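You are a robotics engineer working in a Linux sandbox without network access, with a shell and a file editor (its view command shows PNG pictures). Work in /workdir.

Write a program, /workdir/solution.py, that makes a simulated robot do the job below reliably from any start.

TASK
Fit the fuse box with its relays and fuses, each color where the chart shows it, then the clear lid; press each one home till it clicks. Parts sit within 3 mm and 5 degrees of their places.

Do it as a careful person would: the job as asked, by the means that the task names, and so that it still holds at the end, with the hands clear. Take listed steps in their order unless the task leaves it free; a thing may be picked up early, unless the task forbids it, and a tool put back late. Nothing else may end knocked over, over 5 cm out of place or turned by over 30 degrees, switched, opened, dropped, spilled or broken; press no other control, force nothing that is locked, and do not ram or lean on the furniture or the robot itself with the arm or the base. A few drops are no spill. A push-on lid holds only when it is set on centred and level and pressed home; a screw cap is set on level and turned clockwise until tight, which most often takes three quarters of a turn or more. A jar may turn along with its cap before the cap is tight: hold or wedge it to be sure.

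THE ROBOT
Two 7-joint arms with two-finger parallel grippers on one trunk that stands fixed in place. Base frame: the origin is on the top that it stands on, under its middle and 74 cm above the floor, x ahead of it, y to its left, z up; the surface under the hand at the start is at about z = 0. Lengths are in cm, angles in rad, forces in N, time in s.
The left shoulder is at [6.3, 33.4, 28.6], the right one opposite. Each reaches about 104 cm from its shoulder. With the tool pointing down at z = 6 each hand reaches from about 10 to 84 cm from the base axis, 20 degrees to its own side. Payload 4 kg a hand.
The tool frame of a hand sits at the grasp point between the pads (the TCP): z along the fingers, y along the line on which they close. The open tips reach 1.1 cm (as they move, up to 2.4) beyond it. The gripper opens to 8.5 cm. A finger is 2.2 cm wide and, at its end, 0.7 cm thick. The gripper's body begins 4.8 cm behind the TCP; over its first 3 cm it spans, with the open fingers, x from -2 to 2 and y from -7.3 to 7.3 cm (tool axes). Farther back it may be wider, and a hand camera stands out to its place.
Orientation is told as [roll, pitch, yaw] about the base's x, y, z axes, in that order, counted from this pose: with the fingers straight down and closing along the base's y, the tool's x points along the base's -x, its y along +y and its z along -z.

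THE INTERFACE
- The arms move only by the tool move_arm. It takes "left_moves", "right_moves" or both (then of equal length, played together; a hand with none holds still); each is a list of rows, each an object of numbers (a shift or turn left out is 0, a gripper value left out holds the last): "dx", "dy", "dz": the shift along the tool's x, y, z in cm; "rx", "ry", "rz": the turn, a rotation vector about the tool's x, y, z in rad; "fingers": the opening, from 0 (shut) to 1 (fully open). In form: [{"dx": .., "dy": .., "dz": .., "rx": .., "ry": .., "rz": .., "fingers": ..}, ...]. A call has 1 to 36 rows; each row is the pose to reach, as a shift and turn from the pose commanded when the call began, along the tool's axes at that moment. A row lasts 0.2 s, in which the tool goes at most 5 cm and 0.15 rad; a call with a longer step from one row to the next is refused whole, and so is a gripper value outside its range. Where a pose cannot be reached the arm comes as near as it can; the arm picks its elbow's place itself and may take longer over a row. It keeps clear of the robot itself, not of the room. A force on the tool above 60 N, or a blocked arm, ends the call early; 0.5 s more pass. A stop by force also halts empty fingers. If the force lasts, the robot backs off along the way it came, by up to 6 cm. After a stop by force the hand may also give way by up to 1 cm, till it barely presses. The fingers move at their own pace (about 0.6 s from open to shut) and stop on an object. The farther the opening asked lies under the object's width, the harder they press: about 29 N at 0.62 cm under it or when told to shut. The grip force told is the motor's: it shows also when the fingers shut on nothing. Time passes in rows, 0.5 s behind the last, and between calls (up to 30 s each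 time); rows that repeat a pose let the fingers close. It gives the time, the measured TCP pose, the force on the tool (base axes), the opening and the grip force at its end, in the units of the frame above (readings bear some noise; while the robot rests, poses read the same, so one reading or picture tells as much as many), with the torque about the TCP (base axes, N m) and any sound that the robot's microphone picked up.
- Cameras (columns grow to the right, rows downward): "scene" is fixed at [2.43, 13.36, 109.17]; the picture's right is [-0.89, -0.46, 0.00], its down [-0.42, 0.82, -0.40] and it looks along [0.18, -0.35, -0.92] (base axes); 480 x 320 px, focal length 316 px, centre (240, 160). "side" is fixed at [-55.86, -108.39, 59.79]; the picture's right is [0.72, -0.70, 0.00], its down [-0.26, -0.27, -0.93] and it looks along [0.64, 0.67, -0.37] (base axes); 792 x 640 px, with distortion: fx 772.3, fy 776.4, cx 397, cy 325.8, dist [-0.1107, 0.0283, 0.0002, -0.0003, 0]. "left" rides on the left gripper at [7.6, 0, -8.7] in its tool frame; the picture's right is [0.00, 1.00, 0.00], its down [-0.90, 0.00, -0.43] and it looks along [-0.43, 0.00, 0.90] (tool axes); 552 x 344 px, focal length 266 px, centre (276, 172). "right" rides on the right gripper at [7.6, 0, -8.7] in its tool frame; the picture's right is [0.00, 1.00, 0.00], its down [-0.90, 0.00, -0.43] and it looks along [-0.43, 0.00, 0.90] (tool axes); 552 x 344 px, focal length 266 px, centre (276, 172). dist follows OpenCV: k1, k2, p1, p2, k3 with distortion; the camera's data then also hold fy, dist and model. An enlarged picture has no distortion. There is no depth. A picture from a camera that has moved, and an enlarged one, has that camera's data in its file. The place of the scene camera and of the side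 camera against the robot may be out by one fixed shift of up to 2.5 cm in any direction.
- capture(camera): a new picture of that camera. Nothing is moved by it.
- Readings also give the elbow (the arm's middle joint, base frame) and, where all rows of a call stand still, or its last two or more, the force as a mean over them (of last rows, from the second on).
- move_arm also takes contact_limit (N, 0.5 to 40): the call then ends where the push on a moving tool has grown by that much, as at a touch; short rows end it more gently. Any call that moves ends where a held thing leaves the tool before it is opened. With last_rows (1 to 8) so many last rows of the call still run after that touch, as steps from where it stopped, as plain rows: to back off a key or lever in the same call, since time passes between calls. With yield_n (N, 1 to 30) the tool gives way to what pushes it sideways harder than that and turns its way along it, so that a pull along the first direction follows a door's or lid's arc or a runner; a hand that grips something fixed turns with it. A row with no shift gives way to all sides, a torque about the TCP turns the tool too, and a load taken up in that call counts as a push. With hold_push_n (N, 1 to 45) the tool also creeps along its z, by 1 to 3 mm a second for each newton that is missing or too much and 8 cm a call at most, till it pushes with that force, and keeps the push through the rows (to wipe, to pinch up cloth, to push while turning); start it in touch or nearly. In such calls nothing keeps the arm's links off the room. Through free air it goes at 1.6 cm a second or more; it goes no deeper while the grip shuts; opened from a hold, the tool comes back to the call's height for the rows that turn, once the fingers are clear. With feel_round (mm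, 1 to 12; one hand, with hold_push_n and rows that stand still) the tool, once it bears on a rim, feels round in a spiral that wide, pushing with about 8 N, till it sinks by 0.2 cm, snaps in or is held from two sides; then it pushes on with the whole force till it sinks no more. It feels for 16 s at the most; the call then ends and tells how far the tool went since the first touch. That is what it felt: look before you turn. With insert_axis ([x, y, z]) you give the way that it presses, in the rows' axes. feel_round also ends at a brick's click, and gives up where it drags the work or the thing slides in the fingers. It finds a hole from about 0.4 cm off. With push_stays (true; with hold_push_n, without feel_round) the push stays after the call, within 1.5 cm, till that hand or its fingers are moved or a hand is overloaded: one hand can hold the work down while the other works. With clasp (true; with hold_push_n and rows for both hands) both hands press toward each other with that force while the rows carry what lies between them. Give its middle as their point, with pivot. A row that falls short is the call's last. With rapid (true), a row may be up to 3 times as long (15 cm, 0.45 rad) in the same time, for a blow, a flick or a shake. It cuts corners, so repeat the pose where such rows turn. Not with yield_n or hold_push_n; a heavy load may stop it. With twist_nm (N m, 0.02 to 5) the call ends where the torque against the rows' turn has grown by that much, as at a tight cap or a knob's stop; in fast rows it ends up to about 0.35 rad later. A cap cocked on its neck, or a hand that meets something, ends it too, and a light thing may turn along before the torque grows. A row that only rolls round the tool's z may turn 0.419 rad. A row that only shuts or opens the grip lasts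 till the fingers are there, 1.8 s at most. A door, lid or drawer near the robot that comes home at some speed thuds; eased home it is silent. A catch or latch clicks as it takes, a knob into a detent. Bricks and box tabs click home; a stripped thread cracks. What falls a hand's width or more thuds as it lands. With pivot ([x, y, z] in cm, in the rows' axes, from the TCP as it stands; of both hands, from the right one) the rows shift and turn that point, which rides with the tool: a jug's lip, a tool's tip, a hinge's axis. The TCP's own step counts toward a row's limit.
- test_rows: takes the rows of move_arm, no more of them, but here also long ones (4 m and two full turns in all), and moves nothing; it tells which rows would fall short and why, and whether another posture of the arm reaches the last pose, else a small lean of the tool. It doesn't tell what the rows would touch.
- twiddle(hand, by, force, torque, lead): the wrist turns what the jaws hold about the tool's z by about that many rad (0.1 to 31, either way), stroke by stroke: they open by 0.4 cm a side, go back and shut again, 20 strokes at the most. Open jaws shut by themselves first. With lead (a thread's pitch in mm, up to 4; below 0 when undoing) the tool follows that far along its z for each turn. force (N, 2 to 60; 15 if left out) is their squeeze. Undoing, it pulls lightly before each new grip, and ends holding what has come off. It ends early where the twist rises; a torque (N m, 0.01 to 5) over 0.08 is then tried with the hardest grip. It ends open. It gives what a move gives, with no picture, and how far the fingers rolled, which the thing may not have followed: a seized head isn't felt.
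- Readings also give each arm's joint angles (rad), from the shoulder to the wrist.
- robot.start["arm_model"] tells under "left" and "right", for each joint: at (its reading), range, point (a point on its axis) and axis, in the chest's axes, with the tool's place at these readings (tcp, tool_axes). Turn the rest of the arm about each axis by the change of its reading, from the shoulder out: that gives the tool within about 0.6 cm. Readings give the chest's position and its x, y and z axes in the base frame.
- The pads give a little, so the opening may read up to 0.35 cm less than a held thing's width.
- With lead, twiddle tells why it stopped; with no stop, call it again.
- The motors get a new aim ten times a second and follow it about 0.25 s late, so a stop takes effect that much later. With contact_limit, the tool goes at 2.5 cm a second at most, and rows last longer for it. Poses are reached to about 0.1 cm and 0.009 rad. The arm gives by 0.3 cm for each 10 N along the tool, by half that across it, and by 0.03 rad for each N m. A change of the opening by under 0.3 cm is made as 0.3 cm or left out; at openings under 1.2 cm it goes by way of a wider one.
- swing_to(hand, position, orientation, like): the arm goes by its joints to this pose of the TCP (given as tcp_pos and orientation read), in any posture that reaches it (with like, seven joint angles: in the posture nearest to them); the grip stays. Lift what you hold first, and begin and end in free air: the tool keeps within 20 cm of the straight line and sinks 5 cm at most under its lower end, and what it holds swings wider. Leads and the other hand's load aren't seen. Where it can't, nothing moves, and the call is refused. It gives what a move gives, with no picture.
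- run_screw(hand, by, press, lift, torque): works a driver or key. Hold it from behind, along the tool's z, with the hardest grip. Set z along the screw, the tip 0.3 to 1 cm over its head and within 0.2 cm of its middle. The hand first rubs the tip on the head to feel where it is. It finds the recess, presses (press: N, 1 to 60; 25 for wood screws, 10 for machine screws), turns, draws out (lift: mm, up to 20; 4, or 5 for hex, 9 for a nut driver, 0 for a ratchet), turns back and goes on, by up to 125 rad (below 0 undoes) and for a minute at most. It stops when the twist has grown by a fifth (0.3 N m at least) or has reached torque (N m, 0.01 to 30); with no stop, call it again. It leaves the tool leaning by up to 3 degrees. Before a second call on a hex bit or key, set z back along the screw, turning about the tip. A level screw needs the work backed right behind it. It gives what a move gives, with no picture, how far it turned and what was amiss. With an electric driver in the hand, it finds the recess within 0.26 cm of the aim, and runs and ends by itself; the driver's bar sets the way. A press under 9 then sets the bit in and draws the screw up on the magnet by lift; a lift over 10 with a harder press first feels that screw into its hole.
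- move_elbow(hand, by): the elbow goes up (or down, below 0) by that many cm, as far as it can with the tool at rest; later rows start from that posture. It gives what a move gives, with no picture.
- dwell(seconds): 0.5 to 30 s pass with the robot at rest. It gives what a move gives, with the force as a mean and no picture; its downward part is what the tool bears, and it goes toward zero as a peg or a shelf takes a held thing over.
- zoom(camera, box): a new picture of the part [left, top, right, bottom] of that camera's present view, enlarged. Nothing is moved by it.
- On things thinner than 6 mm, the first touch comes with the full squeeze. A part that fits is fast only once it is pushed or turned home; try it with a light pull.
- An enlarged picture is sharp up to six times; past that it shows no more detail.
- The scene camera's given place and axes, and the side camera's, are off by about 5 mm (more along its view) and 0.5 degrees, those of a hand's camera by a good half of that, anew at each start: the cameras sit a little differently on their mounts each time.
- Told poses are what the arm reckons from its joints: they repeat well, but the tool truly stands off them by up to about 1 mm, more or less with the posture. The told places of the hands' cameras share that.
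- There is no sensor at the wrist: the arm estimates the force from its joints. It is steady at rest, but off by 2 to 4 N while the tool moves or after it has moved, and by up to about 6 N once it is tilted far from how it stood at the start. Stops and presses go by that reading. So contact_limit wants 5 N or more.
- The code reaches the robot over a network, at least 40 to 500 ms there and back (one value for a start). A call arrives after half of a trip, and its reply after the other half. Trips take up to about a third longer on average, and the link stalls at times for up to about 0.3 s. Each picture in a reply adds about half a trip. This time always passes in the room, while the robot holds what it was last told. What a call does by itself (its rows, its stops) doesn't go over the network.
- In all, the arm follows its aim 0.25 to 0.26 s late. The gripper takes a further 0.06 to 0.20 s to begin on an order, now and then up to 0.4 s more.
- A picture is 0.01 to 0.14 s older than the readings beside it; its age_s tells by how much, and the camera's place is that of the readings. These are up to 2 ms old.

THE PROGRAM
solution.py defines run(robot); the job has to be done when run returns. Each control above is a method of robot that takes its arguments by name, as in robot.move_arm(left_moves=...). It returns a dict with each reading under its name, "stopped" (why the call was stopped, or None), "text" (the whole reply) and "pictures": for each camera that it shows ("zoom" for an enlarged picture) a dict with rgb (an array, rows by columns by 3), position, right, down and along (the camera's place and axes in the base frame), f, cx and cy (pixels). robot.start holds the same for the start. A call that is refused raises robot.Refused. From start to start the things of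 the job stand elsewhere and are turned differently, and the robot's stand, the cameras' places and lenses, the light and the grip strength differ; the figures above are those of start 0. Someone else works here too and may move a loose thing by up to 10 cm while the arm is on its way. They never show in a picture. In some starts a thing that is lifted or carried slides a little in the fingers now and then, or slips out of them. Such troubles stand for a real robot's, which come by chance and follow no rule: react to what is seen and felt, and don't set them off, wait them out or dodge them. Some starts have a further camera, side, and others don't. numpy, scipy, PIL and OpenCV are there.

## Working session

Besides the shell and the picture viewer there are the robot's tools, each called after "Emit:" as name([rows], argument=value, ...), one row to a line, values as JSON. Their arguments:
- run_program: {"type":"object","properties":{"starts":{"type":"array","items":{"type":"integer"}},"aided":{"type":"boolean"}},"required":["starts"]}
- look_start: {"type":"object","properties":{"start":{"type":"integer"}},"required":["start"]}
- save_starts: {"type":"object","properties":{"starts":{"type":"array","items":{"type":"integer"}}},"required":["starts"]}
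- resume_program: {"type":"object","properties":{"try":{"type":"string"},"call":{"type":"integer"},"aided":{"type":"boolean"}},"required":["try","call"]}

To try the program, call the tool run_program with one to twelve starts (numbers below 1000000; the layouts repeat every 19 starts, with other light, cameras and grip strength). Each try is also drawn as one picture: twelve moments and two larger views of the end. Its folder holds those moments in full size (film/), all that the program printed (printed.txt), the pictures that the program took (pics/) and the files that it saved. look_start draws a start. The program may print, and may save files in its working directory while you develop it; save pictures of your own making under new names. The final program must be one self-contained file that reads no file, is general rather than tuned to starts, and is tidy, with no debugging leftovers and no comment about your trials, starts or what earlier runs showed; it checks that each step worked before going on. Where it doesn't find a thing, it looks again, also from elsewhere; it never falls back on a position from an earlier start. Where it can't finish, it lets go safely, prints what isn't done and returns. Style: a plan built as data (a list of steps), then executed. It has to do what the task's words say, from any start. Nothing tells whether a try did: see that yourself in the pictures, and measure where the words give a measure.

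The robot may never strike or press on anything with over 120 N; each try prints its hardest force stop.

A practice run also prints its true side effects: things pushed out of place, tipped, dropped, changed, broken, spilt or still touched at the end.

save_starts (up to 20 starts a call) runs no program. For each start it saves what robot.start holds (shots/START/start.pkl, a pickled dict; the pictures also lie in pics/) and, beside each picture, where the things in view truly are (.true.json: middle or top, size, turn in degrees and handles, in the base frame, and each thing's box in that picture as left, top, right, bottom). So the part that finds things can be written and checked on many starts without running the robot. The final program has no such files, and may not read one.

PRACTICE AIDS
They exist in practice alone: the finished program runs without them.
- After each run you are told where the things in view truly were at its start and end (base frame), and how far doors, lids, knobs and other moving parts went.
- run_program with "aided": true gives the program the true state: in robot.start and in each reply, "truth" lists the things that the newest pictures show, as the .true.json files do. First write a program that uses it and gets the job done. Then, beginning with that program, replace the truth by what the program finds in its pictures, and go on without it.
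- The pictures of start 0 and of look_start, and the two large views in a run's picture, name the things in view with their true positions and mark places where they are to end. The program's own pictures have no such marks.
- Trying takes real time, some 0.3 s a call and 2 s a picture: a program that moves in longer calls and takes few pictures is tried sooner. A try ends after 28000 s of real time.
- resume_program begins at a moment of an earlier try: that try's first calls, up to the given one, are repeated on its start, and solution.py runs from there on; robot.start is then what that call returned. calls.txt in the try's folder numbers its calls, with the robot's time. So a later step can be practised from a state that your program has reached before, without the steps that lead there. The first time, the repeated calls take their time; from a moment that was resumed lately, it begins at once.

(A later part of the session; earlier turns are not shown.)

```bash
cd /workdir; cat src/a_head.py src/b_arm.py src/d_rig.py
```

```text
"""Fit a fuse box with its relays and fuses as its chart shows, then close it with its lid.

The parts lie on their sides.  Each is taken with a slanted hand, stood upright on the
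bench, taken again from above, set into its socket and pressed home.  Lengths are in cm,
angles in rad, forces in N; a pose is a 4 x 4 matrix in the base frame.
"""
import heapq
import itertools
from collections import Counter, namedtuple
from contextlib import suppress
from dataclasses import dataclass, field
from functools import partial

import cv2
import numpy as np
from scipy.optimize import least_squares
from scipy.spatial.transform import Rotation

HANDS = ("left", "right")
UP = np.array([0.0, 0.0, 1.0])

# A part's frame lies in the middle of its body, x along its wide side, z toward its printed top.
# half: half sizes of the body; pins: their length below it; seat: height of the middle when home;
# grip: how far below its top the finger tips go; push: the force that takes it home.
# The lid's body is its handle, with the tray as pins.
Kind = namedtuple("Kind", "name half pins seat grip push")
DECK = 4.0
FUSE = Kind("fuse", (0.85, 0.7, 1.45), 0.0, DECK + 0.25, 1.25, 20)
RELAY = Kind("relay", (1.5, 1.2, 1.275), 1.05, DECK + 1.3, 1.8, 22)
LID = Kind("lid", (3.25, 0.68, 0.85), 4.1, DECK + 4.25, 1.35, 34)
LID_HALF = (10.8, 7.8)
KIND_OF = {"red": FUSE, "pink": FUSE, "yellow": FUSE, "green": FUSE, "blue": FUSE,
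           "orange": RELAY, "gray": RELAY, "white": RELAY, "black": LID}

# The box's frame lies on the bench under its middle, x along the rows, y toward the relays.
Socket = namedtuple("Socket", "kind x y")
SOCKETS = ([Socket(RELAY, 4.8 * i - 7.2, 4.7) for i in range(4)]
           + [Socket(FUSE, 3.6 * i - 7.2, y) for y in (0.0, -4.4) for i in range(5)])
LID_SOCKET = Socket(LID, 0.0, 0.0)
BOX_HALF = (10.6, 7.6)
OUTLINE = (3.24, 2.68)
LABEL_DROP = {RELAY: 2.0, FUSE: 1.45}
LABEL_HEIGHT = 0.63

# The chart's face, and the drawing of the box on it.
CHART_HALF = (21.0, 15.0)
CHART_ROWS = {4.7: 7.95, 0.0: 0.7, -4.4: -6.3}
CHART_SCALE = 1.8


class Trouble(Exception):
    """A step did not go as meant; the job looks again and goes on from what it then sees."""


# ---------------------------------------------------------------------------- poses

def pose(rotation=np.eye(3), position=(0.0, 0.0, 0.0)):
    result = np.eye(4)
    result[:3, :3], result[:3, 3] = rotation, position
    return result


def shift(x=0.0, y=0.0, z=0.0):
    return pose(position=(x, y, z))


def turn(axis, angle):
    i, j = {"x": (1, 2), "y": (2, 0), "z": (0, 1)}[axis]
    result = np.eye(4)
    result[i, i] = result[j, j] = np.cos(angle)
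    result[j, i], result[i, j] = np.sin(angle), -np.sin(angle)
    return result


def planar(x, y, yaw, z=0.0):
    return shift(x, y, z) @ turn("z", yaw)


def nudge(six):
    """The pose of a shift and a rotation vector."""
    return pose(Rotation.from_rotvec(six[3:]).as_matrix(), six[:3])


def difference(start, end):
    """The shift and rotation vector that lead from one pose to another, in the first one's axes."""
    step = np.linalg.inv(start) @ end
    return np.concatenate([step[:3, 3], Rotation.from_matrix(step[:3, :3]).as_rotvec()])


def carry(frame, points):
    return np.asarray(points, float) @ frame[:3, :3].T + frame[:3, 3]


def corners(half):
    return np.array(list(itertools.product((-1, 1), repeat=3))) * half


def heading(frame):
    return np.arctan2(frame[1, 0], frame[0, 0])


def apart(first, second):
    """The distance over the bench between two poses."""
    return np.linalg.norm(first[:2, 3] - second[:2, 3])


def wrap(angle):
    return (angle + np.pi) % (2 * np.pi) - np.pi


def unit(vectors):
    return vectors / np.linalg.norm(vectors, axis=-1, keepdims=True)


DOWN = turn("y", np.pi)
CHART_FACE = shift(0, -9.75, 0.6) @ turn("x", np.pi / 3) @ shift(y=CHART_HALF[1])
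# ---------------------------------------------------------------------------- arms and free space

PAD_HALF = 1.1
COLUMN = 6.2
CAMERA = shift(7.65, 0, -8.67) @ turn("y", -0.4436) @ turn("z", np.pi / 2)


def finger_reach(opening):
    """How far the finger tips stand out beyond the TCP."""
    return np.interp(opening, (1.7, 3.0, 4.3, 6.5, 8.5), (2.38, 2.33, 2.17, 1.76, 1.07))


def hand_balls(opening):
    """Balls (x, y, z, radius) that cover wrist, cameras and gripper, in the tool frame."""
    tip, side = finger_reach(opening), opening / 2
    balls = [(0, 0, -26, 5.4), (0, 0, -21, 5.0), (0, 0, -16, 4.9), (0, 0, -11.5, 4.7),
             (0, 0, -7.5, 3.2), (8.4, 0, -10, 2.6), (5.5, 0, -11, 1.6), (-4.7, 0, -9.8, 2.8),
             (6, 0, -15.7, 2.8)]
    for sign in (-1, 1):
        balls += [(5.7, 3 * sign, -15.7, 2.8), (0, 4.2 * sign, -7, 2.6),
                  (0, (side / 2 + 3.4) * sign, tip / 2 - 5.4, 2.3),
                  (0, (side + 1.2) * sign, tip - 4.6, 1.6)]
        balls += [(x, (side + 0.37) * sign, tip - back, 0.42)
                  for x in (-0.7, 0.7) for back in (0.42, 1.4, 2.5)]
        balls += [(x, (side + 0.6) * sign, tip - 0.2, 0.2) for x in (-0.98, 0.98)]
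    return np.array(balls, float)


def finger_hulls(opening):
    """Corner points of the pads and the links behind them, as the hand camera has them in view."""
    tip, side = finger_reach(opening), opening / 2
    pad = corners((1.2, 0.45, 2.0)) + (0, side + 0.4, tip - 1.9)
    link = np.vstack([corners((1.6, 1.3, 1.0)) + (0, side + 1.25, tip - 4.4),
                      corners((2.1, 2.0, 1.0)) + (0, side / 2 + 3.4, -5.5)])
    return [points * (1, sign, 1) for points in (pad, link) for sign in (-1, 1)]


def spin(axis, angles):
    """Rotation matrices about one axis."""
    skew = np.cross(np.eye(3), axis)
    angles = angles[:, None, None]
    return np.eye(3) + np.sin(angles) * skew + (1 - np.cos(angles)) * (skew @ skew)


class Arm:
    """The kinematics of one arm; every method works on a batch of postures or poses."""

    MARGIN = 0.1

    def __init__(self, model, chest):
        self.home = np.array(model["at"])
        self.low, self.high = np.array(model["range"]).T
        self.points = carry(chest, model["point"])
        self.axes = unit(np.array(model["axis"]) @ chest[:3, :3].T)
        axes = Rotation.from_matrix(np.array(model["tool_axes"]).T).as_matrix()
        self.tool = chest @ pose(axes, model["tcp"])
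        tool, points, axes = (part[0] for part in self.forward(np.zeros(7)))
        self.signs = np.sign(axes.sum(1))
        self.straight = tool[:3, :3]
        self.shoulder = np.append(points[0, :2], points[1, 2])
        self.lengths = np.diff([points[1, 2], points[3, 2], points[5, 2], tool[2, 3]])

    def forward(self, joints):
        """Tool poses, and the points and axes of the joints."""
        moved = np.atleast_2d(joints) - self.home
        frame = np.tile(np.eye(4), (len(moved), 1, 1))
        points, axes = np.empty((2, len(moved), 7, 3))
        for j in range(7):
            rotation = frame[:, :3, :3]
            points[:, j] = rotation @ self.points[j] + frame[:, :3, 3]
            axes[:, j] = rotation @ self.axes[j]
            frame[:, :3, :3] = rotation @ spin(self.axes[j], moved[:, j])
            frame[:, :3, 3] = points[:, j] - frame[:, :3, :3] @ self.points[j]
        return frame @ self.tool, points, axes

    def follow(self, targets, joints, rounds=5):
        """The postures nearest the given ones that reach the targets, and whether they do."""
        joints = np.array(np.atleast_2d(joints))
        for _ in range(rounds):
            tool, points, axes = self.forward(joints)
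            slip = targets[..., :3, :3] @ tool[:, :3, :3].transpose(0, 2, 1)
            miss = np.hstack([(targets[..., :3, 3] - tool[:, :3, 3]) / 30,
                              Rotation.from_matrix(slip).as_rotvec()])
            lever = np.cross(axes, tool[:, None, :3, 3] - points) / 30
            slope = np.concatenate([lever, axes], 2)
            damped = slope.transpose(0, 2, 1) @ slope + 2e-4 * np.eye(6)
            step = (slope @ np.linalg.solve(damped, miss[..., None]))[..., 0]
            joints += step / np.maximum(1, np.abs(step).max(1, keepdims=True) / 0.4)
        inside = ((joints > self.low + self.MARGIN) & (joints < self.high - self.MARGIN)).all(1)
        return joints, inside & (joints[:, 3] > 0.25) & (np.linalg.norm(miss, axis=1) < 2e-3)

    def postures(self, targets, swivels=(0.0, -0.45, 0.45, -0.9, 0.9)):
        """Postures that reach the targets: the target's index, the joints, and how strained."""
        upper, fore, hand = self.lengths
        span = targets[:, :3, 3] - hand * targets[:, :3, 2] - self.shoulder
        length = np.linalg.norm(span, axis=1)
        near = np.flatnonzero((length < upper + fore - 0.5) & (length > 25))
        index, swivel = np.repeat(near, len(swivels)), np.tile(swivels, len(near))
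        if not len(index):
            return index, np.empty((0, 7)), swivel
        span, length = span[index], length[index, None]
        side = unit(np.cross(UP, span))
        lifted = (np.cos(swivel)[:, None] * np.cross(unit(span), side)
                  + np.sin(swivel)[:, None] * side)
        along = (upper ** 2 + length ** 2 - fore ** 2) / (2 * length)
        elbow = along * unit(span) + np.sqrt(upper ** 2 - along ** 2) * lifted
        ahead = np.where((elbow[:, :2] * span[:, :2]).sum(1) < 0, -1, 1)
        angles, rotation = [], np.eye(3)
        for link, sign in ((elbow, ahead), (span - elbow, 1), (targets[index, :3, 2], 1)):
            x, y, z = (unit(link)[:, None] @ rotation)[:, 0].T
            angles += [np.arctan2(sign * y, sign * x), sign * np.arccos(np.clip(z, -1, 1))]
            rotation = rotation @ spin(UP, angles[-2]) @ spin((0, 1, 0), angles[-1])
        rest = rotation.transpose(0, 2, 1) @ targets[index, :3, :3] @ self.straight.T
        angles.append(np.arctan2(rest[:, 1, 0], rest[:, 0, 0]))
        joints = np.stack(angles, 1) * self.signs
        likely = ((joints > self.low) & (joints < self.high)).all(1)
        index, swivel, joints = index[likely], swivel[likely], joints[likely]
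        if not len(index):
            return index, joints, swivel
        joints, reached = self.follow(targets[index], joints)
        room = np.minimum(joints - self.low, self.high - joints)
        x, y, _ = self.forward(joints)[1][:, 3].T
        by_mast = np.maximum(0, 16 - x) * np.clip((26 - y * np.sign(self.shoulder[1])) / 10, 0, 1)
        strain = 2 * swivel ** 2 + 4 * np.maximum(0, 0.45 - room).sum(1) + 0.3 * by_mast
        return index[reached], joints[reached], strain[reached]

    def rods(self, joints):
        """Column, upper arm, forearm, hand and camera as (start, end, radius)."""
        tool, points, _ = (part[0] for part in self.forward(joints))
        return [(self.shoulder * (1, 1, 0), self.shoulder, COLUMN), (points[1], points[3], 6.5),
                (points[3], points[5], 6.0), (points[5], carry(tool, (0, 0, -4)), 7.0),
                (carry(tool, (5, 0, -16)), carry(tool, (7, 0, -10)), 5.0)]

    def balls(self, joints, tool_balls):
        """Centres and radii of balls that cover the links (the first nine) and the hand."""
        tool, points, _ = self.forward(joints)
        share = np.array([0.3, 0.55, 0.8, 1.0, 0.2, 0.4, 0.6, 0.8, 1.0])[:, None]
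        start, end = points[:, [1] * 4 + [3] * 5], points[:, [3] * 4 + [5] * 5]
        hand = tool_balls[:, :3] @ tool[:, :3, :3].transpose(0, 2, 1) + tool[:, None, :3, 3]
        radii = np.append([7, 7, 7.5, 8.5, 7, 6.5, 6.5, 6.5, 7], tool_balls[:, 3])
        return np.concatenate([start + share * (end - start), hand], 1), radii


def block_distance(points, block):
    frame, half = block
    beyond = np.abs((points - frame[:3, 3]) @ frame[:3, :3]) - half
    return np.linalg.norm(np.maximum(beyond, 0), axis=-1) + np.minimum(beyond.max(-1), 0)


def rod_distance(points, start, end, radius):
    line = end - start
    share = np.clip(((points - start) * line).sum(-1) / (line * line).sum(-1), 0, 1)
    return np.linalg.norm(points - start - share[..., None] * line, axis=-1) - radius


# What stands fixed on the robot's own footing: the camera mast and the arms' sockets.
MAST_RODS = [(np.array([0, 0, -1.0]), np.array([0, 0, 2.0]), 5.2),
             (np.array([0, 0, 2.0]), np.array([0, 0, 7.0]), 4.0),
             (np.array([0, 0, 11.0]), np.array([-22, 0, 91.0]), 2.6)]
MAST_BLOCKS = [(shift(-2.2, 0, 10), (9.6, 2.8, 1.4)), (shift(-8.4, 0, 10.5), (3.4, 3.4, 2.0))]


class Space:
    """The free space of one arm with its opening and load, while all else stands still."""

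    def __init__(self, arm, rods, blocks, low_blocks, tool_balls):
        self.arm, self.rods, self.blocks, self.low_blocks = arm, rods, blocks, low_blocks
        self.tool_balls = tool_balls

    def gaps(self, centres, radii, links=0):
        """How far balls are from all else; the first few are the links, which pass over low blocks."""
        gap = centres[..., 2] - radii + np.where(radii < 1, 0.4, -0.2)
        for rod in self.rods:
            gap = np.minimum(gap, rod_distance(centres, *rod) - radii)
        for first, blocks in ((0, self.blocks), (links, self.low_blocks)):
            for frame, half in blocks:
                extent = np.abs(frame[:3, :3]) @ half + 4
                near = (np.abs(centres - frame[:3, 3]) < extent + radii[:, None]).all(-1)
                near[:, :first] = False
                distance = block_distance(centres[near], (frame, half)) - radii[near.nonzero()[1]]
                gap[near] = np.minimum(gap[near], distance)
        return gap

    def room_for_hand(self, tools):
        centres = self.tool_balls[:, :3] @ tools[:, :3, :3].transpose(0, 2, 1) + tools[:, None, :3, 3]
        return self.gaps(centres, self.tool_balls[:, 3]).min(1)

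    def clearance(self, joints):
        """The least distance between the arm and anything else, up to 4 cm, for each posture."""
        centres, radii = self.arm.balls(joints, self.tool_balls)
        gap = self.gaps(centres, radii, 8)
        shoulder = self.arm.shoulder
        column = rod_distance(centres[:, 8:], shoulder * (1, 1, 0), shoulder, COLUMN)
        upper = rod_distance(centres[:, 8:], shoulder, centres[:, 3:4], 5.6)
        gap[:, 8:] = np.minimum(gap[:, 8:], np.minimum(column, upper) - radii[8:])
        return np.minimum(gap.min(1), 4)

    def stroke(self, joints, path):
        """Follow straight lines through the poses of path (batch, stop): joints, least clearance."""
        worst = self.clearance(joints)
        for target in path.transpose(1, 0, 2, 3):
            joints, reached = self.arm.follow(target, joints, 4)
            worst = np.minimum(worst, np.where(reached, self.clearance(joints), -np.inf))
        return joints, worst

    def route(self, start, goal, familiar, rng):
        """Postures between which the joints can move straight from start to goal, or None.

        It tries the way above the ends first, then familiar postures, then random ones.
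        """
        ends = np.array([start, goal])
        slack = np.maximum(0, 2.0 - self.clearance(ends)) + 0.05

        def free(i, j):
            count = int(np.abs(nodes[i] - nodes[j]) @ (40, 40, 30, 30, 18, 18, 7)) + 3
            line = np.linspace(nodes[i], nodes[j], count)
            away = np.abs(line[:, None] - ends).max(2)
            needed = 2.0 - (slack * np.clip(1.5 - 3 * away, 0, 1)).max(1)
            return (self.clearance(line) >= needed).all()

        nodes, tools = ends, self.arm.forward(ends)[0]
        for rise in (5, 12, 22, 32):
            raised, reached = self.arm.follow(shift(z=rise) @ tools, ends, 8)
            nodes = np.vstack([nodes, raised[reached]])
        known = {}
        for count in (0, 20, 70):
            mix = rng.random((count, 1))
            extra = start + mix * (goal - start) + rng.normal(0, 0.4, (count, 7))
            extra[:, 1] -= 0.25
            extra = np.clip(extra, self.arm.low + 0.15, self.arm.high - 0.15)
            if count:
                nodes, familiar = np.vstack([nodes, familiar, extra[self.clearance(extra) > 2.5]]), np.empty((0, 7))
            queue, done = [(0.0, 0.0, [0])], set()
            while queue:
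                _, cost, way = heapq.heappop(queue)
                last, edge = way[-1], tuple(way[-2:])
                if last in done:
                    continue
                if len(way) > 1:
                    if edge not in known:
                        known[edge] = free(*edge)
                    if not known[edge]:
                        continue
                if last == 1:
                    return nodes[way[1:]]
                done.add(last)
                for n in set(range(len(nodes))) - done:
                    further = cost + 0.3 + np.linalg.norm(nodes[n] - nodes[last])
                    guess = further + np.linalg.norm(nodes[n] - goal)
                    heapq.heappush(queue, (guess, further, way + [n]))
        return None
# ---------------------------------------------------------------------------- the robot's controls

FULL_OPENING = 8.5


class Rig:
    """The robot's controls in terms of poses, with its last readings and its cameras' fixes."""

    def __init__(self, robot):
        self.robot, self.readings = robot, robot.start
        chest = pose(np.array(robot.start["chest axes"]).T, robot.start["chest position"])
        self.arms = {hand: Arm(robot.start["arm_model"][hand], chest) for hand in HANDS}
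        self.aim = {hand: self.tool(hand) for hand in HANDS}
        self.fix = {camera: np.eye(4) for camera in (*HANDS, "scene")}
        self.bench = {}
        self.clicked = False

    def tool(self, hand):
        rotation = Rotation.from_euler("xyz", self.readings[hand + "_orientation"]).as_matrix()
        return pose(rotation, self.readings[hand + "_tcp_pos"]) @ DOWN

    def joints(self, hand):
        return np.array(self.readings[hand + "_joint angles"])

    def opening(self, hand):
        return self.readings[hand + "_width"]

    def call(self, control, **arguments):
        try:
            reply = getattr(self.robot, control)(**arguments)
        except self.robot.Refused as refusal:
            raise Trouble(f"{control} was refused: {refusal}") from None
        if "left_tcp_pos" in reply:
            self.readings = reply
        self.clicked |= any(sound in str(reply.get("heard")) for sound in ("click", "snap"))
        return reply

    def shoot(self, camera, point=None, radius=None, wide=None):
        """A picture: the whole view, or enlarged to a radius round a point of the wide picture."""
        if point is None:
            shot = self.call("capture", camera=camera)["pictures"][camera]
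        else:
            size = np.array(wide.shape[::-1], float)
            half = size / 2 * np.clip(2 * radius * wide.scale(point) / size[1], 1 / 6, 1)
            middle = np.clip(wide.project(point), half, size - half)
            box = [float(v) for v in np.append(middle - half, middle + half)]
            shot = self.call("zoom", camera=camera, box=box)["pictures"]["zoom"]
        picture = Picture(shot, self.fix[camera], self.bench.get(camera))
        self.bench[camera] = picture.bench
        return picture

    def swing(self, hand, joints):
        """Go straight by the joints, in pieces that keep the tool near a straight line and are not refused."""
        line = np.linspace(self.joints(hand), joints, 13)
        tools = self.arms[hand].forward(line)[0]
        path, reply = tools[:, :3, 3], None
        stray = np.linalg.norm(path - np.linspace(path[0], path[-1], len(path)), axis=1).max()
        if stray < 12 and path[:, 2].min() > min(path[0, 2], path[-1, 2]) - 3:
            orientation = Rotation.from_matrix((tools[-1] @ DOWN)[:3, :3]).as_euler("xyz")
            with suppress(Trouble):
                reply = self.call("swing_to", hand=hand, position=path[-1].tolist(),
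                                  orientation=orientation.tolist(), like=line[-1].tolist())
        if reply:
            self.aim[hand] = self.tool(hand) if reply["stopped"] else tools[-1]
            self.check(hand, tools[-1], reply)
        elif np.abs(line[-1] - line[0]).max() < 0.3:
            self.glide(hand, tools[4::4])
        else:
            self.swing(hand, line[6])
            self.swing(hand, joints)

    def play(self, hand, path, step=2.0, opening=None, **feel):
        """Send the rows that lead along straight lines through the poses of path."""
        rows, start, last = [], self.aim[hand], np.zeros(6)
        for target in path:
            move = difference(start, target)
            count = max(np.linalg.norm(move[:3] - last[:3]) / step, np.linalg.norm(move[3:] - last[3:]) / 0.1)
            rows += list(np.linspace(last, move, int(count) + 2)[1:])
            last = move
        if len(rows) > 36:
            return self.play(hand, path, step * 1.2, opening, **feel)
        rows = [dict(zip(("dx", "dy", "dz", "rx", "ry", "rz"), map(float, row))) for row in rows]
        if opening is not None:
            rows = [dict(row, fingers=float(np.clip(opening / FULL_OPENING, 0, 1))) for row in rows]
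        reply = self.call("move_arm", **{hand + "_moves": rows}, **feel)
        self.aim[hand] = self.tool(hand) if reply["stopped"] or "out of reach" in reply["text"] else path[-1]
        return reply

    def glide(self, hand, path, step=2.0, opening=None, **feel):
        """Go through the poses of path, or with a contact limit up to a touch."""
        reply = self.play(hand, path, step, opening, **feel)
        if not (feel and "force on the tool changed" in (reply["stopped"] or "")):
            self.check(hand, path[-1], reply)

    def lower(self, hand, tool, step, force, slack=0.25):
        """Go toward a pose below till something is touched; gives how far above it the tool then is.

        A touch more than slack above the pose counts only if it comes again at that height.
        """
        for _ in range(4):
            before = self.tool(hand)[2, 3]
            self.glide(hand, [tool], step, contact_limit=force)
            height = self.tool(hand)[2, 3]
            if height < tool[2, 3] + slack or height > before - 0.12:
                break
        return height - tool[2, 3]

    def feel_in(self, hand, force):
        """Feel round from where the held thing touches till it sinks in, and push it on down."""
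        self.call("move_arm", **{hand + "_moves": [{"dz": 0.0}] * 2}, hold_push_n=force, feel_round=5,
                  insert_axis=(-self.aim[hand][2, :3]).tolist())
        self.aim[hand] = self.tool(hand)

    def push(self, hand, force):
        """Push down with up to a force, and ease off again."""
        start = self.tool(hand)
        if not self.play(hand, [shift(z=-1 - force / 25) @ self.aim[hand]], 0.1, contact_limit=force)["stopped"]:
            self.play(hand, [shift(z=(self.tool(hand) - start)[2, 3]) @ start])

    def check(self, hand, target, reply):
        """Make sure that a move has arrived; what is left of an earlier push only sets the aim right."""
        miss = difference(target, self.tool(hand))
        off = max(np.linalg.norm(miss[:3]) / 0.4, np.linalg.norm(miss[3:]) / 0.025)
        free = np.linalg.norm(reply[hand + "_contact_force"]) < 8
        if free and off > 1:
            self.aim[hand] = self.tool(hand)
        if reply["stopped"] or off > (3.5 if free and "out of reach" not in reply["text"] else 1.2):
            raise Trouble(f"the {hand} hand did not get there: {reply['stopped'] or 'it fell short'}")

    def grip(self, hand, opening):
        """Move the fingers alone; gives the opening at which they stand."""
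        self.call("move_arm", **{hand + "_moves": [{"fingers": float(np.clip(opening / FULL_OPENING, 0, 1))}] * 2})
        return self.opening(hand)
```

```bash
cd /workdir; cat src/e_place.py
```

```text
# ---------------------------------------------------------------------------- the workplace

STAND_OFF = 7.5
WORK_SPAN = 61


@dataclass(eq=False)
class Thing:
    """A loose part or the lid.  Until it is measured, only its rough place is known.

    sought: it was found while its colour was missing; dubious: a close look did not show it.
    """

    colour: str
    frame: np.ndarray
    measured: bool = False
    looks: list = field(default_factory=list)
    moves: int = 0
    mishaps: int = 0
    sought: bool = False
    dubious: bool = False

    def __str__(self):
        return "lid" if self.kind is LID else f"{self.colour} {self.kind.name}"

    @property
    def kind(self):
        return KIND_OF[self.colour]

    @property
    def position(self):
        return self.frame[:3, 3]

    @property
    def upright(self):
        return self.measured and self.frame[2, 2] > 0.8

    @property
    def bottom(self):
        return self.frame[2, 3] - np.abs(self.frame[2, :3]) @ self.kind.half - self.kind.pins * self.upright

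    def blocks(self):
        half, pins = self.kind.half, self.kind.pins
        if self.kind is LID:
            return [(self.frame, half), (self.frame @ shift(z=-half[2] - pins / 2), (*LID_HALF, pins / 2))]
        if self.measured:
            return [(self.frame @ shift(z=-pins / 2), (half[0], half[1], half[2] + pins / 2))]
        width = half[2] + pins / 2 + 0.3
        return [(shift(*self.frame[:3, 3]), (width, width, half[1] + 0.2))]


# What a hand holds: the thing, the grasp, and the opening at which the fingers stopped.
Load = namedtuple("Load", "hand thing grasp opening")


def load_balls(kind, held):
    """Balls that cover a thing held at a pose in the tool frame."""
    half, bottom = np.array(kind.half) - 0.4, 0.4 - kind.half[2] - kind.pins
    if kind is LID:
        points = np.vstack([rim(*LID_HALF, 2.5, z) for z in (bottom, -1.3)] + [spread(7, 4, 3.5, -1.3)])
    else:
        points = np.vstack([corners(half), corners(half)[::2] * (1, 1, 0) + (0, 0, bottom)])
    return np.column_stack([carry(held, points), np.full(len(points), 0.5)])


class Workplace:
    """What is known to stand where, and the moves through free air between it."""

    def __init__(self, rig):
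        self.rig, self.rng = rig, np.random.default_rng(0)
        self.box = self.chart = None
        self.doubt = 3.5
        self.loose, self.fitted, self.load = [], {}, None
        self.familiar = {hand: [] for hand in HANDS}
        self.bound_for, self.shunned = None, []
        self.fence_in(turn("z", np.pi / 2), 0)

    def fence_in(self, frame, span):
        """Fence the arms in along a frame's x, where walls may stand: to a span, or the room they began in."""
        arms, inverse = self.rig.arms.values(), np.linalg.inv(frame)
        balls = [arm.balls(arm.home, hand_balls(FULL_OPENING)) for arm in arms]
        along = carry(inverse, np.vstack([centres[0] for centres, _ in balls] + [arm.shoulder for arm in arms]))[:, 0]
        radii = np.concatenate([radii for _, radii in balls] + [(20, 20)])
        self.fence = [(frame @ shift(x=side * (max(span, (side * along + radii).max()) + 50)), (50, 200, 200))
                      for side in (-1, 1)]
        self.rest = {hand: self.rest_posture(arm) for hand, arm in self.rig.arms.items()}

    def rest_posture(self, arm):
        """Folded up over its own socket and turned outward as far as the fence allows."""
        outward = np.sign(arm.shoulder[1])
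        postures = np.array([(angle * outward, -0.25, 0, 1.85, 0, np.pi - 1.6, 1.5 * outward)
                             for angle in (0.9, 0.7, 0.5, 0.3)]) * arm.signs
        return postures[(Space(arm, [], self.fence, [], hand_balls(5)).clearance(postures) > 2.3).argmax()]

    def box_blocks(self):
        if self.box is None:
            return []
        blocks = [(self.box @ shift(z=DECK / 2), np.array([BOX_HALF[0] + 0.15, BOX_HALF[1] + 0.15, DECK / 2])),
                  (self.box @ shift(z=0.6), np.array([13.2, 1.8, 0.65]))]
        return [(frame, half + self.doubt) for frame, half in blocks]

    def chart_blocks(self):
        if self.chart is None:
            return []
        return [(self.chart @ CHART_FACE @ shift(y=-1, z=-7), np.array([21.3, 16.3, 7.3]) + self.doubt)]

    def fitted_blocks(self, colour=None):
        """The fitted things; with a colour, only those that look like it."""
        return [block for thing in self.fitted.values() for block in thing.blocks()
                if colour is None or family(thing.colour) == family(colour)]

    def lid_blocks(self):
        return [block for thing in self.loose if thing.kind is LID for block in thing.blocks()]

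    def blocks(self, without=None):
        """All that stands on the bench, as (pose, half sizes)."""
        return (self.fence + MAST_BLOCKS + self.box_blocks() + self.chart_blocks() + self.fitted_blocks()
                + [block for thing in self.loose if thing is not without for block in thing.blocks()])

    def carried(self):
        """The held thing, where it is now."""
        hand, thing, grasp, _ = self.load
        return Thing(thing.colour, self.rig.tool(hand) @ grasp.held, True)

    def on_box(self, point, margin=0.0):
        return (np.abs(carry(np.linalg.inv(self.box), point)[:2]) < np.add(BOX_HALF, margin)).all()

    def strays(self):
        """The loose things that lie on the box."""
        return [thing for thing in self.loose if self.on_box(thing.position) and thing.position[2] > DECK]

    def in_work_area(self, point, wide=False):
        """Whether a point lies within the fence, between the robot's footing and the chart's back."""
        return (point[0] > (-13 if wide else -4) and carry(np.linalg.inv(self.chart), point)[1] < 12
                and all(block_distance(point, block) > 0 for block in self.fence))

    def free_spots(self, room, without):
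        """Spots on the bench between robot, box and chart with so much room, and the room each has."""
        anchors = np.vstack([[arm.shoulder for arm in self.rig.arms.values()], np.zeros(3),
                             carry(self.box, corners((22, 14, 0))), carry(self.chart, corners((21, 9, 0)))])
        hull = cv2.convexHull(np.float32(anchors[:, :2]))
        spots = spread(51, 60, 3) + (51, 0, 0)
        spots = spots[[cv2.pointPolygonTest(hull, (x, y), True) > 1 for x, y, _ in spots]]
        gaps = np.min([block_distance(spots + UP, block) for block in self.blocks(without) + self.unseen_blocks()]
                      + [rod_distance(spots + UP, *rod) - 7 for rod in self.fixed_rods()], 0)
        return spots[gaps > room], gaps[gaps > room]

    def unseen_blocks(self):
        """Where the hands keep high because what stands there is not known."""
        if self.chart is None:
            return [(shift(), (200, 200, 27.5))]
        line = max([0] + [carry(np.linalg.inv(self.chart), t.frame[:3, 3])[1] for t in self.loose])
        return [(self.chart @ shift(y=line + 64), (150, 50, 12)), (self.chart @ shift(y=line + 74), (150, 50, 32))]

    def fixed_rods(self):
        """The mast and the arms' columns."""
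        return MAST_RODS + [arm.rods(self.rest[hand])[0] for hand, arm in self.rig.arms.items()]

    def other_rods(self, hand, resting=True):
        other = HANDS[1 - HANDS.index(hand)]
        return MAST_RODS + self.rig.arms[other].rods(self.rest[other] if resting else self.rig.joints(other))

    def space(self, hand, opening=None, load=None, without=None, resting=True):
        """An arm's free space with an opening and a load (kind, held); with the present ones if none is given."""
        if opening is None:
            opening = self.rig.opening(hand)
            if self.load and self.load.hand == hand:
                load = self.load.thing.kind, self.load.grasp.held
        balls = hand_balls(opening)
        if load is not None:
            balls = np.vstack([balls, load_balls(*load)])
        return Space(self.rig.arms[hand], self.other_rods(hand, resting), self.blocks(without),
                     self.unseen_blocks(), balls)

    def travel(self, hand, joints):
        """Take an arm to a posture, the other arm resting; tells whether a way was found."""
        self.park(HANDS[1 - HANDS.index(hand)])
        self.bound_for = hand, joints
        return self.follow_route(hand, joints, self.space(hand))

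    def route(self, hand, start, goal, space):
        """The postures on a way between two others, or None; they are kept as hints for later ways."""
        route = space.route(start, goal, np.array(self.familiar[hand] + [self.rest[hand]]), self.rng)
        if route is not None:
            self.familiar[hand] = (self.familiar[hand] + [start, *route[:-1]])[-20:]
        return route

    def follow_route(self, hand, joints, space):
        route = self.route(hand, self.rig.joints(hand), joints, space)
        for posture in [] if route is None else route:
            before = self.rig.joints(hand)
            if np.abs(posture - before).max() > 0.004:
                try:
                    self.rig.swing(hand, posture)
                except Trouble:
                    self.rig.swing(hand, before)
                    raise
        return route is not None

    def park(self, hand):
        arm, joints = self.rig.arms[hand], self.rig.joints(hand)
        if np.abs(arm.forward(joints)[1] - arm.forward(self.rest[hand])[1]).max() > 3:
            if not self.follow_route(hand, self.rest[hand], self.space(hand, resting=False)):
                raise Trouble(f"the {hand} arm finds no way to its rest")

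    def effort(self, hand, joints):
        """A measure of the way from the present posture, counting a change of arms."""
        other = HANDS[1 - HANDS.index(hand)]
        way = np.abs(joints - self.rig.joints(hand)) * (1, 1, 0.7, 1, 0.7, 0.7, 0.5)
        change = np.abs(self.rest[other] - self.rig.joints(other))[:4].max()
        return 0.5 * (way.max(1) + change) + self.aversion(hand, joints)

    def shun(self):
        """Mark the posture last gone to as one that led to trouble, so that the next try differs."""
        if self.bound_for:
            hand, posture = self.bound_for
            self.shunned = self.shunned[-11:] + [(hand, posture, self.rig.arms[hand].forward(posture)[0][0])]
        self.bound_for = None

    def aversion(self, hand, joints):
        """The cost of postures that are like a shunned one, or that bring the fingers to the same place."""
        cost, tools = 0.0, self.rig.arms[hand].forward(joints)[0] if self.shunned else None
        for other, posture, tool in self.shunned:
            cost += 2.0 * (other == hand) * np.clip(2 - np.abs(joints - posture).max(1) / 0.35, 0, 1)
            cost += 1.5 * ((np.abs((tools * tool).sum(1)[:, 1:3]).min(1) > 0.99)
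                           & (np.linalg.norm((tools - tool)[:, :3, 3], axis=1) < 0.5))
        return cost

    def trouble_spots(self):
        return [carry(tool, (0, 0, STAND_OFF)) for _, _, tool in self.shunned]

    def reach(self, targets, costs, hands=HANDS):
        """Take the hand that does it most easily to one of some poses; gives that hand."""
        choices = []
        for hand in hands:
            index, joints, strain = self.rig.arms[hand].postures(targets, (0.0, -0.6, 0.6))
            total = costs[index] + strain + self.effort(hand, joints)
            order = np.argsort(total)[:400]
            if len(order):
                order = order[self.space(hand).clearance(joints[order]) > 1.5]
            choices += [(total[i], hand, joints[i]) for i in order[:6]]
        for _, hand, joints in sorted(choices, key=lambda choice: choice[0]):
            if self.travel(hand, joints):
                return hand
        raise Trouble("no hand gets to where it should look from")

    def view(self, point, distance, cost, size=0.0, without=None):
        """Aim a hand camera at a point; cost rates the unit vectors from the point to the camera."""
        sights = [turn("z", azimuth) @ turn("y", tilt) for tilt in np.arange(0.05, 1.2, 0.2)
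                  for azimuth in np.arange(0, 2 * np.pi, np.pi / (8 if tilt > 0.1 else 1))]
        outward = np.array([sight[:3, 2] for sight in sights])
        starts = point + rim(size, size, size or 1)
        eyes = point + distance * outward
        lines = starts[:, None, None] + np.linspace(0.04, 0.8, 30)[:, None] * (eyes[:, None] - starts[:, None, None])
        gaps = [block_distance(lines, block) for block in self.blocks(without)]
        gaps += [rod_distance(lines, *rod) for rod in self.fixed_rods()]
        costs = cost(outward) + 8 * (np.min(gaps, 0).min(2) < 0).mean(0)
        best = np.argsort(costs)[:45]
        rolls = np.arange(0, 2 * np.pi, np.pi / 6)
        mounts = np.array([shift(z=distance) @ DOWN @ turn("z", roll) @ turn("x", -0.12) @ np.linalg.inv(CAMERA)
                           for roll in rolls])
        targets = np.concatenate([shift(*point) @ sights[i] @ mounts for i in best])
        return self.reach(targets, np.repeat(costs[best], len(rolls)))

    def photo(self, camera, point=None, radius=None, wide=None):
        """A picture in which the pixels that the robot itself covers are marked hidden."""
        picture = self.rig.shoot(camera, point, radius, wide)
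        rods = list(MAST_RODS)
        for hand, arm in self.rig.arms.items():
            rods += arm.rods(self.rig.joints(hand))[:3 if hand == camera else 5]
        picture.hidden = picture.cover_rods(rods) | picture.cover_blocks(MAST_BLOCKS)
        if camera in HANDS:
            for points in finger_hulls(self.rig.opening(camera)):
                picture.hidden |= picture.cover(carry(self.rig.tool(camera), points))
        if self.load:
            picture.hidden |= picture.cover_blocks(self.carried().blocks(), 0.3)
        if self.box is not None:
            picture.mark_deck(self.box)
        return picture
```

```bash
cd /workdir; cat src/g_plan.py src/h_work.py
```

```text
# ---------------------------------------------------------------------------- planning a move

# A way to hold a thing: the tool's pose, the thing's pose in the tool, its width, the opening before.
Grasp = namedtuple("Grasp", "tool held width opening cost")
# Take a thing with a grasp, coming from one posture; set it at a goal, coming from another.
Move = namedtuple("Move", "cost hand grasp take goal put")
RELEASE_GAP = 0.7
ON_ANY_SIDE = [ON_WIDE_SIDE @ turn("z", quarter * np.pi / 2) for quarter in range(4)]


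def grasps(thing, axes, slants, skews=(0.0,), offsets=((0.0, 0.0),), gap=1.2):
    """Grasps that close along the level ones of a thing's axes; axes and slants map to their costs.

    A slant above zero has the camera on the upper side; a skew turns the thing as the fingers
    shut; an offset moves the pads along the thing and up.
    """
    kind, frame = thing.kind, thing.frame
    up = int(np.abs(frame[2, :3]).argmax())
    normal, half = frame[:3, up] * np.sign(frame[2, up]), kind.half[up]
    level_axes, found = [axis for axis in axes if axis != up and abs(frame[2, axis]) < 0.6], []
    for axis, sign, slant, (along, higher) in itertools.product(level_axes, (1, -1), slants, offsets):
        across, pins = sign * frame[:3, axis], kind.pins * (axis == 2)
        width, length = 2 * kind.half[axis] + pins, 2 * kind.half[3 - up - axis]
        ahead = 0.45 * abs(np.sin(slant))
        if abs(slant) > 0.6:
            ahead = min(ahead, max(length / 2, 0.7) - 0.25 - PAD_HALF * np.cos(slant))
        height = max(half - kind.grip, 0.2 - half + PAD_HALF * abs(np.sin(slant))) + higher * half
        level = pose(np.column_stack([np.cross(normal, across), across, -normal]),
                     carry(frame, (0, 0, -pins / 2)) + height * normal)
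        tool = shift(ahead * np.sign(slant) + along) @ turn("y", slant) @ shift(z=-finger_reach(width))
        held = np.linalg.inv(level @ tool) @ frame
        for skew in skews:
            opening = round(width * np.cos(skew) + min(length, 3.4) * abs(np.sin(skew)) + gap, 1)
            cost = axes[axis] + 6 * abs(across[2]) + slants[slant] + 3 * abs(skew) + abs(along) + 2 * higher
            found.append(Grasp(level @ turn("z", skew) @ tool, held, width, min(opening, FULL_OPENING), cost))
    return found


def top_grasps(thing):
    """Grasps with which an upright thing can be set in; a little slanted where the arm needs the room."""
    axes = {1: 0} if thing.kind is LID else {0: 0, 1: 0.2}
    return grasps(thing, axes, {0.0: 0}) + grasps(thing, axes, {0.25: 5, -0.25: 5}, offsets=((0.0, 0.2),))


def slanted_grasps(thing):
    """Grasps that allow a quarter turn toward upright; of a lying part, from the side of its top end."""
    found = grasps(thing, {0: 0, 1: 0}, {0.87: 0, 0.97: 0.4, 0.78: 0.4, -0.72: 1.5})
    return [grasp for grasp in found if grasp.held[2, 2] < 0 or thing.frame[2, 2] < -0.5]


def any_grasps(thing, cramped):
    """Grasps good enough to carry a thing elsewhere; with many more where it lies cramped."""
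    axes = {0: 2, 1: 0} if thing.kind is LID else {0: 0, 1: 0, 2: 0.7}
    slants = np.arange(-0.8, 1.15, 0.1) if cramped else (0, 0.25, 0.5, 0.75, 0.9, -0.25, -0.5, -0.75)
    slants = {slant: 1.5 * abs(slant) + (slant < -0.01) for slant in slants}
    if not cramped:
        return grasps(thing, axes, slants)
    offsets = list(itertools.product((0.0, 0.6, -0.6), (0.0, 0.35)))
    return grasps(thing, axes, slants, (0.0, 0.2, -0.2, 0.4, -0.4, 0.6, -0.6), offsets, 0.7)


def approach(tools, kind):
    """The poses by which the hand comes to each of some poses: along its fingers, then straight down."""
    raised = shift(z=1.5 + kind.pins) @ tools
    return np.stack([raised @ shift(z=-STAND_OFF), raised @ shift(z=-STAND_OFF / 2), raised, tools], -3)


class Planner:
    """Finds moves that bring a thing nearer to being fitted."""

    def __init__(self, place):
        self.place, self.rig = place, place.rig

    def entries(self, hand, tools, costs, kind, space, way):
        """Cheapest first: (cost, index, posture) from which a hand gets to one of some poses."""
        roomy = np.flatnonzero(space.room_for_hand(tools) > 0.1)
        paths = approach(tools[roomy], kind)
        index, joints, strain = self.rig.arms[hand].postures(paths[:, 0])
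        totals = costs[roomy][index] + strain + way(joints)
        order = np.argsort(totals)
        for start in range(0, len(order), 100):
            some = order[start:start + 100]
            clear = space.stroke(joints[some], paths[index[some], 1:])[1]
            totals[some] += 0.6 * np.maximum(0, 3.5 - space.clearance(joints[some]))
            for i in sorted(some[clear > 0.1], key=totals.item):
                yield totals[i], roomy[index[i]], joints[i]

    def takes(self, thing, options, without, hands):
        """The best few (cost, hand, grasp, posture) for taking a thing."""
        found = []
        for hand, opening in itertools.product(hands, {grasp.opening for grasp in options}):
            some = [grasp for grasp in options if grasp.opening == opening]
            tools, costs = np.array([grasp.tool for grasp in some]), np.array([grasp.cost for grasp in some])
            space, best = self.place.space(hand, opening, without=without), {}
            for cost, i, joints in self.entries(hand, tools, costs, thing.kind, space,
                                                lambda joints: self.place.effort(hand, joints) * (thing is without)):
                best.setdefault(i, (cost, hand, some[i], joints))
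                if len(best) > 5:
                    break
            found += best.values()
        return sorted(found, key=lambda take: take[0])[:24]

    def puts(self, hand, grasp, start, thing, goals, costs, without):
        """Cheapest first: (cost, goal, posture) for setting a held thing at one of some goals."""
        tools = goals @ np.linalg.inv(grasp.held)
        load = None if any(map(self.place.on_box, goals[:1, :3, 3])) else (thing.kind, grasp.held)
        space = self.place.space(hand, grasp.width + RELEASE_GAP, load, without)
        for cost, i, joints in self.entries(hand, tools, costs, thing.kind, space,
                                            lambda joints: 0.4 * np.abs(joints - start).max(1)
                                            + self.place.aversion(hand, joints)):
            yield cost, goals[i], joints

    def passable(self, thing, move):
        """Whether the arm finds its way to the thing, and with it to the goal."""
        place, hand = self.place, move.hand
        empty = place.space(hand, move.grasp.opening)
        laden = place.space(hand, move.grasp.width, (thing.kind, move.grasp.held), thing)
        return (place.route(hand, self.rig.joints(hand), move.take, empty) is not None
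                and place.route(hand, move.take, move.put, laden) is not None)

    def move(self, thing, options, goals, costs, sequel=None):
        """The cheapest move of a thing to one of some goals, or None.

        sequel(thing there, hand) tells what the move after it would cost that hand.
        """
        best, sequels = None, {}
        for cost, hand, grasp, take in self.takes(thing, options, thing, HANDS) if len(goals) else ():
            if best and cost + costs.min() > best.cost - 0.4:
                break
            found, allowed = best, len(sequels) + 24
            for more, goal, put in self.puts(hand, grasp, take, thing, goals, costs, thing):
                if (found and cost + more > found.cost - 0.3) or len(sequels) > allowed:
                    break
                key = goal.tobytes()
                if key not in sequels:
                    sequels[key] = {h: sequel(Thing(thing.colour, goal, True), h) if sequel else 0 for h in HANDS}
                after = min(max(0, later - 0.8) + 0.8 * (h != hand) for h, later in sequels[key].items())
                if cost + more + after < (found.cost if found else np.inf):
                    found = Move(cost + more + after, hand, grasp, take, goal, put)
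            if found is not best and self.passable(thing, found):
                best = found
        return best

    def bench_goals(self, thing, attitudes, avoid=None):
        """Poses at free spots, near the box, handy for the arms and away from a point to avoid; and their costs."""
        room = 10.0 if thing.kind is LID else 3.5
        spots, gaps = self.place.free_spots(room, thing)
        spans = np.array([np.linalg.norm(spots[:, :2] - arm.shoulder[:2], axis=1) for arm in self.rig.arms.values()])
        costs = (np.linalg.norm(spots - self.place.box[:3, 3], axis=1) / 40
                 + np.linalg.norm(spots - thing.position, axis=1) / 80
                 + np.maximum(0, room + 5 - gaps) / 4 + np.maximum(0, np.abs(spans - 48).min(0) - 8) / 5)
        for spot in self.place.trouble_spots():
            costs += np.linalg.norm(spots[:, :2] - spot[:2], axis=1) < 4
        if avoid is not None:
            away = np.linalg.norm((spots - avoid)[:, :2], axis=1)
            costs += np.maximum(0, room + 18 - away) / 2
            costs[away < np.linalg.norm((thing.position - avoid)[:2]) + 4] = np.inf
        chosen = []
        for i in np.argsort(costs)[:np.isfinite(costs).sum()]:
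            if len(chosen) < 16 and all(np.linalg.norm(spots[i] - spots[j]) > 5 for j in chosen):
                chosen.append(i)
        turns = [turn("z", yaw) @ resting(thing.kind, attitude)
                 for attitude in attitudes for yaw in np.arange(0, 6.2, np.pi / 6)]
        goals = np.array([shift(*spots[i]) @ t for i in chosen for t in turns])
        return goals.reshape(-1, 4, 4), np.repeat(costs[chosen], len(turns))

    def relocate(self, thing, sequel=None, avoid=None):
        """A move to a free spot on the bench."""
        rise = thing.frame[2, 2]
        on_end = [np.eye(4) if rise > 0 else ON_HEAD] if abs(rise) > 0.5 and sequel is None else []
        goals = self.bench_goals(thing, [np.eye(4)] if thing.upright else ON_ANY_SIDE + on_end, avoid)
        return ((thing.mishaps < 3 and self.move(thing, any_grasps(thing, False), *goals, sequel))
                or self.move(thing, any_grasps(thing, True), *goals, sequel))

    def put_aside(self, hand, thing, grasp):
        """A goal on the bench for a thing that is held, and the posture to come from."""
        joints, space = self.rig.joints(hand), self.place.space(hand)
        goals = self.bench_goals(thing, [np.eye(4)] + ON_ANY_SIDE * (thing.kind is not LID))
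        for _, goal, posture in itertools.islice(self.puts(hand, grasp, joints, thing, *goals, None), 12):
            if self.place.route(hand, joints, posture, space) is not None:
                return goal, posture
        raise Trouble(f"there is no place to put the {thing}")

    def next_move(self, thing, socket):
        """The next move of a thing on its way to its socket, or None."""
        home = self.place.box @ shift(socket.x, socket.y, socket.kind.seat)
        homes, flips = np.array([home, home @ turn("z", np.pi)]), np.array([0, 0 if thing.kind is LID else 6.0])

        def seating(there, hand):
            takes = self.takes(there, top_grasps(there), thing, [hand])
            return min((cost + next(self.puts(hand, grasp, take, there, homes, flips, thing), [np.inf])[0] - 0.4
                        for cost, _, grasp, take in takes), default=np.inf)

        def standing(there, hand):
            return min((take[0] for take in self.takes(there, slanted_grasps(there), thing, [hand])), default=np.inf)

        move, settled = None, not (leaning(thing.frame) or thing in self.place.strays())
        if settled and thing.upright:
            move = self.move(thing, top_grasps(thing), homes, flips)
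        elif settled and abs(thing.frame[2, 2]) < 0.5:
            move = self.move(thing, slanted_grasps(thing), *self.bench_goals(thing, [np.eye(4)]), seating)
        elif settled:
            move = self.move(thing, slanted_grasps(thing), *self.bench_goals(thing, ON_ANY_SIDE), standing)
        return (move or self.relocate(thing, seating if thing.upright else standing)
                or self.relocate(thing, avoid=thing.position))
# ---------------------------------------------------------------------------- handling

class Worker:
    """Carries out moves: takes a thing, and sets it down or presses it home."""

    def __init__(self, survey):
        self.survey, self.place, self.rig = survey, survey.place, survey.rig
        self.way_out, self.seatings = None, {}

    def carry_out(self, thing, move, socket=None):
        """Carry out a move; it is left to be planned anew if the thing proves to face the other way."""
        planned = thing.frame
        self.come_to(thing, move)
        if thing.upright and thing.frame[:3, 0] @ planned[:3, 0] < -0.99:
            return
        self.take(thing, move, planned)
        self.carry_to(move.put)
        if self.place.on_box(move.goal[:3, 3]):
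            self.set_in(socket, move.goal)
        else:
            self.set_down(move.goal)

    def go_in(self, hand, tool, kind):
        """Come from the stand-off to just above a pose, and note the way back."""
        high, _, raised, _ = approach(tool, kind)
        self.way_out = hand, [raised, high]
        if self.rig.lower(hand, raised, 0.5, 10) > 0.3:
            raise Trouble(f"the {hand} hand met something on its way down")

    def back_out(self):
        """Leave the bench or the box by the way that the hand came."""
        if self.way_out:
            (hand, path), self.way_out = self.way_out, None
            if self.rig.tool(hand)[2, 3] > path[0][2, 3]:
                path = path[1:]
            self.rig.glide(hand, path)

    def come_to(self, thing, move):
        """Bring the opened hand before a thing, and measure it once more."""
        colour = thing.colour
        self.rig.grip(move.hand, move.grasp.opening)
        if not self.place.travel(move.hand, move.take):
            raise Trouble(f"the {move.hand} arm finds no way to the {thing}")
        if not self.survey.measure(move.hand, thing)[0]:
            thing.measured = False
            raise Trouble(f"the {thing} is not to be made out")
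        if colour != thing.colour:
            raise Trouble(f"the {thing} is not as it was")

    def take(self, thing, move, planned):
        """Grip a thing that still lies about as planned, and lift it."""
        rig, hand, grasp = self.rig, move.hand, move.grasp
        change = difference(planned, thing.frame)
        if np.linalg.norm(change[:3]) > 0.8 or np.linalg.norm(change[3:]) > 0.15:
            raise Trouble(f"the {thing} is not as it was")
        tool = thing.frame @ np.linalg.inv(planned) @ grasp.tool
        self.go_in(hand, tool, thing.kind)
        thing.measured = False
        if rig.lower(hand, tool, 0.4, 8) > 0.3:
            raise Trouble(f"the fingers met something above the {thing}")
        miss = difference(rig.tool(hand), tool)
        opening = rig.grip(hand, 0)
        if not -0.45 < opening - grasp.width < 0.45:
            rig.grip(hand, grasp.opening)
            raise Trouble(f"the fingers did not close on the {thing}")
        self.place.load = Load(hand, thing, grasp._replace(held=shift(miss[0], 0, miss[2]) @ grasp.held), opening)
        self.place.loose.remove(thing)
        self.back_out()

    def slipped(self):
        load = self.place.load
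        return load is not None and self.rig.opening(load.hand) < load.opening - 0.45

    def check_load(self):
        if self.slipped():
            raise Trouble(f"the {self.place.load.thing} slipped out of the fingers")

    def carry_to(self, posture):
        hand, thing, _, _ = self.place.load
        self.check_load()
        if not self.place.travel(hand, posture):
            raise Trouble(f"the {hand} arm finds no way with the {thing}")
        self.check_load()

    def let_go(self, frame):
        """Open the fingers and record the thing as resting at a pose."""
        hand, thing, grasp, opening = self.place.load
        self.rig.grip(hand, max(opening, grasp.width) + RELEASE_GAP)
        self.place.load, thing.frame, thing.measured = None, frame, not leaning(thing.frame)
        thing.moves += 1
        self.place.loose.append(thing)

    def set_down(self, goal):
        """Lower the held thing onto a spot of the bench, if that is still free."""
        hand, thing, grasp, _ = self.place.load
        self.survey.note(self.place.photo(hand))
        tool = goal @ np.linalg.inv(grasp.held)
        if self.place.space(hand).room_for_hand(tool[None])[0] < -0.1:
            raise Trouble(f"the spot for the {thing} is no longer free")
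        self.go_in(hand, tool, thing.kind)
        self.rig.lower(hand, shift(z=-0.4) @ tool, 0.12, 5, 0.65)
        self.check_load()
        self.let_go(goal)
        self.back_out()

    def give_up(self):
        """As a last resort, lower the held thing where it is till it rests, let go and rise."""
        hand = self.place.load.hand
        start = self.rig.tool(hand)
        self.rig.lower(hand, shift(z=-0.4 - self.place.carried().bottom) @ start, 0.4, 5)
        self.let_go(self.place.carried().frame)
        self.rig.glide(hand, [shift(z=3) @ start])

    def set_in(self, socket, goal):
        """Feel the held thing into its socket and push it home till it clicks."""
        rig, place = self.rig, self.place
        hand, thing, grasp, _ = place.load
        home = self.survey.locate_box(hand, socket) @ np.linalg.inv(place.box) @ goal
        if place.strays():
            raise Trouble("something loose lies on the box")
        tool = home @ np.linalg.inv(grasp.held)
        sink = DECK - Thing(thing.colour, home, True).bottom
        self.seatings[socket] = hand, rig.joints(hand), home
        self.go_in(hand, tool, thing.kind)
        rig.clicked = False
        proud = rig.lower(hand, tool, 0.12, 6, sink + 0.3)
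        if proud > sink + 0.8:
            raise Trouble(f"the {thing} met something above its socket")
        if proud > sink - 0.3:
            rig.feel_in(hand, 24)
            proud = rig.tool(hand)[2, 3] - tool[2, 3]
        self.check_load()
        if not rig.clicked and (proud > sink - 0.3 or apart(rig.tool(hand), tool) > 0.7):
            raise Trouble(f"the {thing} did not go into its socket")
        rig.push(hand, thing.kind.push)
        self.way_out = hand, approach(rig.tool(hand), thing.kind)[[2, 0]]
        self.let_go(goal)
        if not rig.clicked:
            self.press_home(hand, thing, home)
        place.loose.remove(thing)
        place.fitted[socket] = thing
        self.back_out()

    def press(self, hand, kind, home, force):
        """Press on a thing's top with the shut finger tips and ease off; gives how far it then stood proud."""
        rig = self.rig
        tool = pose(rig.tool(hand)[:3, :3], carry(home, (0, 0, kind.half[2]))) @ shift(z=-finger_reach(0))
        above = shift(z=2.2) @ tool
        self.way_out = hand, [above, shift(z=STAND_OFF) @ tool]
        rig.glide(hand, [above])
        rig.grip(hand, 0)
        rig.lower(hand, shift(z=-0.2) @ tool, 0.15, 6, 1.5)
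        rig.push(hand, force)
        proud = rig.tool(hand)[2, 3] - tool[2, 3]
        rig.glide(hand, [above])
        return proud

    def press_home(self, hand, thing, home):
        """Press a thing that stands in its socket ever harder till it clicks."""
        for force in (20, 26, 32, 38):
            proud = self.press(hand, thing.kind, home, force)
            if self.rig.clicked:
                return
        thing.frame = shift(z=proud) @ thing.frame
        raise Trouble(f"the {thing} did not click home")

    def press_again(self, socket):
        """Press on a fitted part once more, coming as when it was set in."""
        hand, posture, home = self.seatings[socket]
        self.rig.grip(hand, 0)
        if self.place.travel(hand, posture):
            self.press(hand, socket.kind, home, socket.kind.push)
            self.back_out()
```

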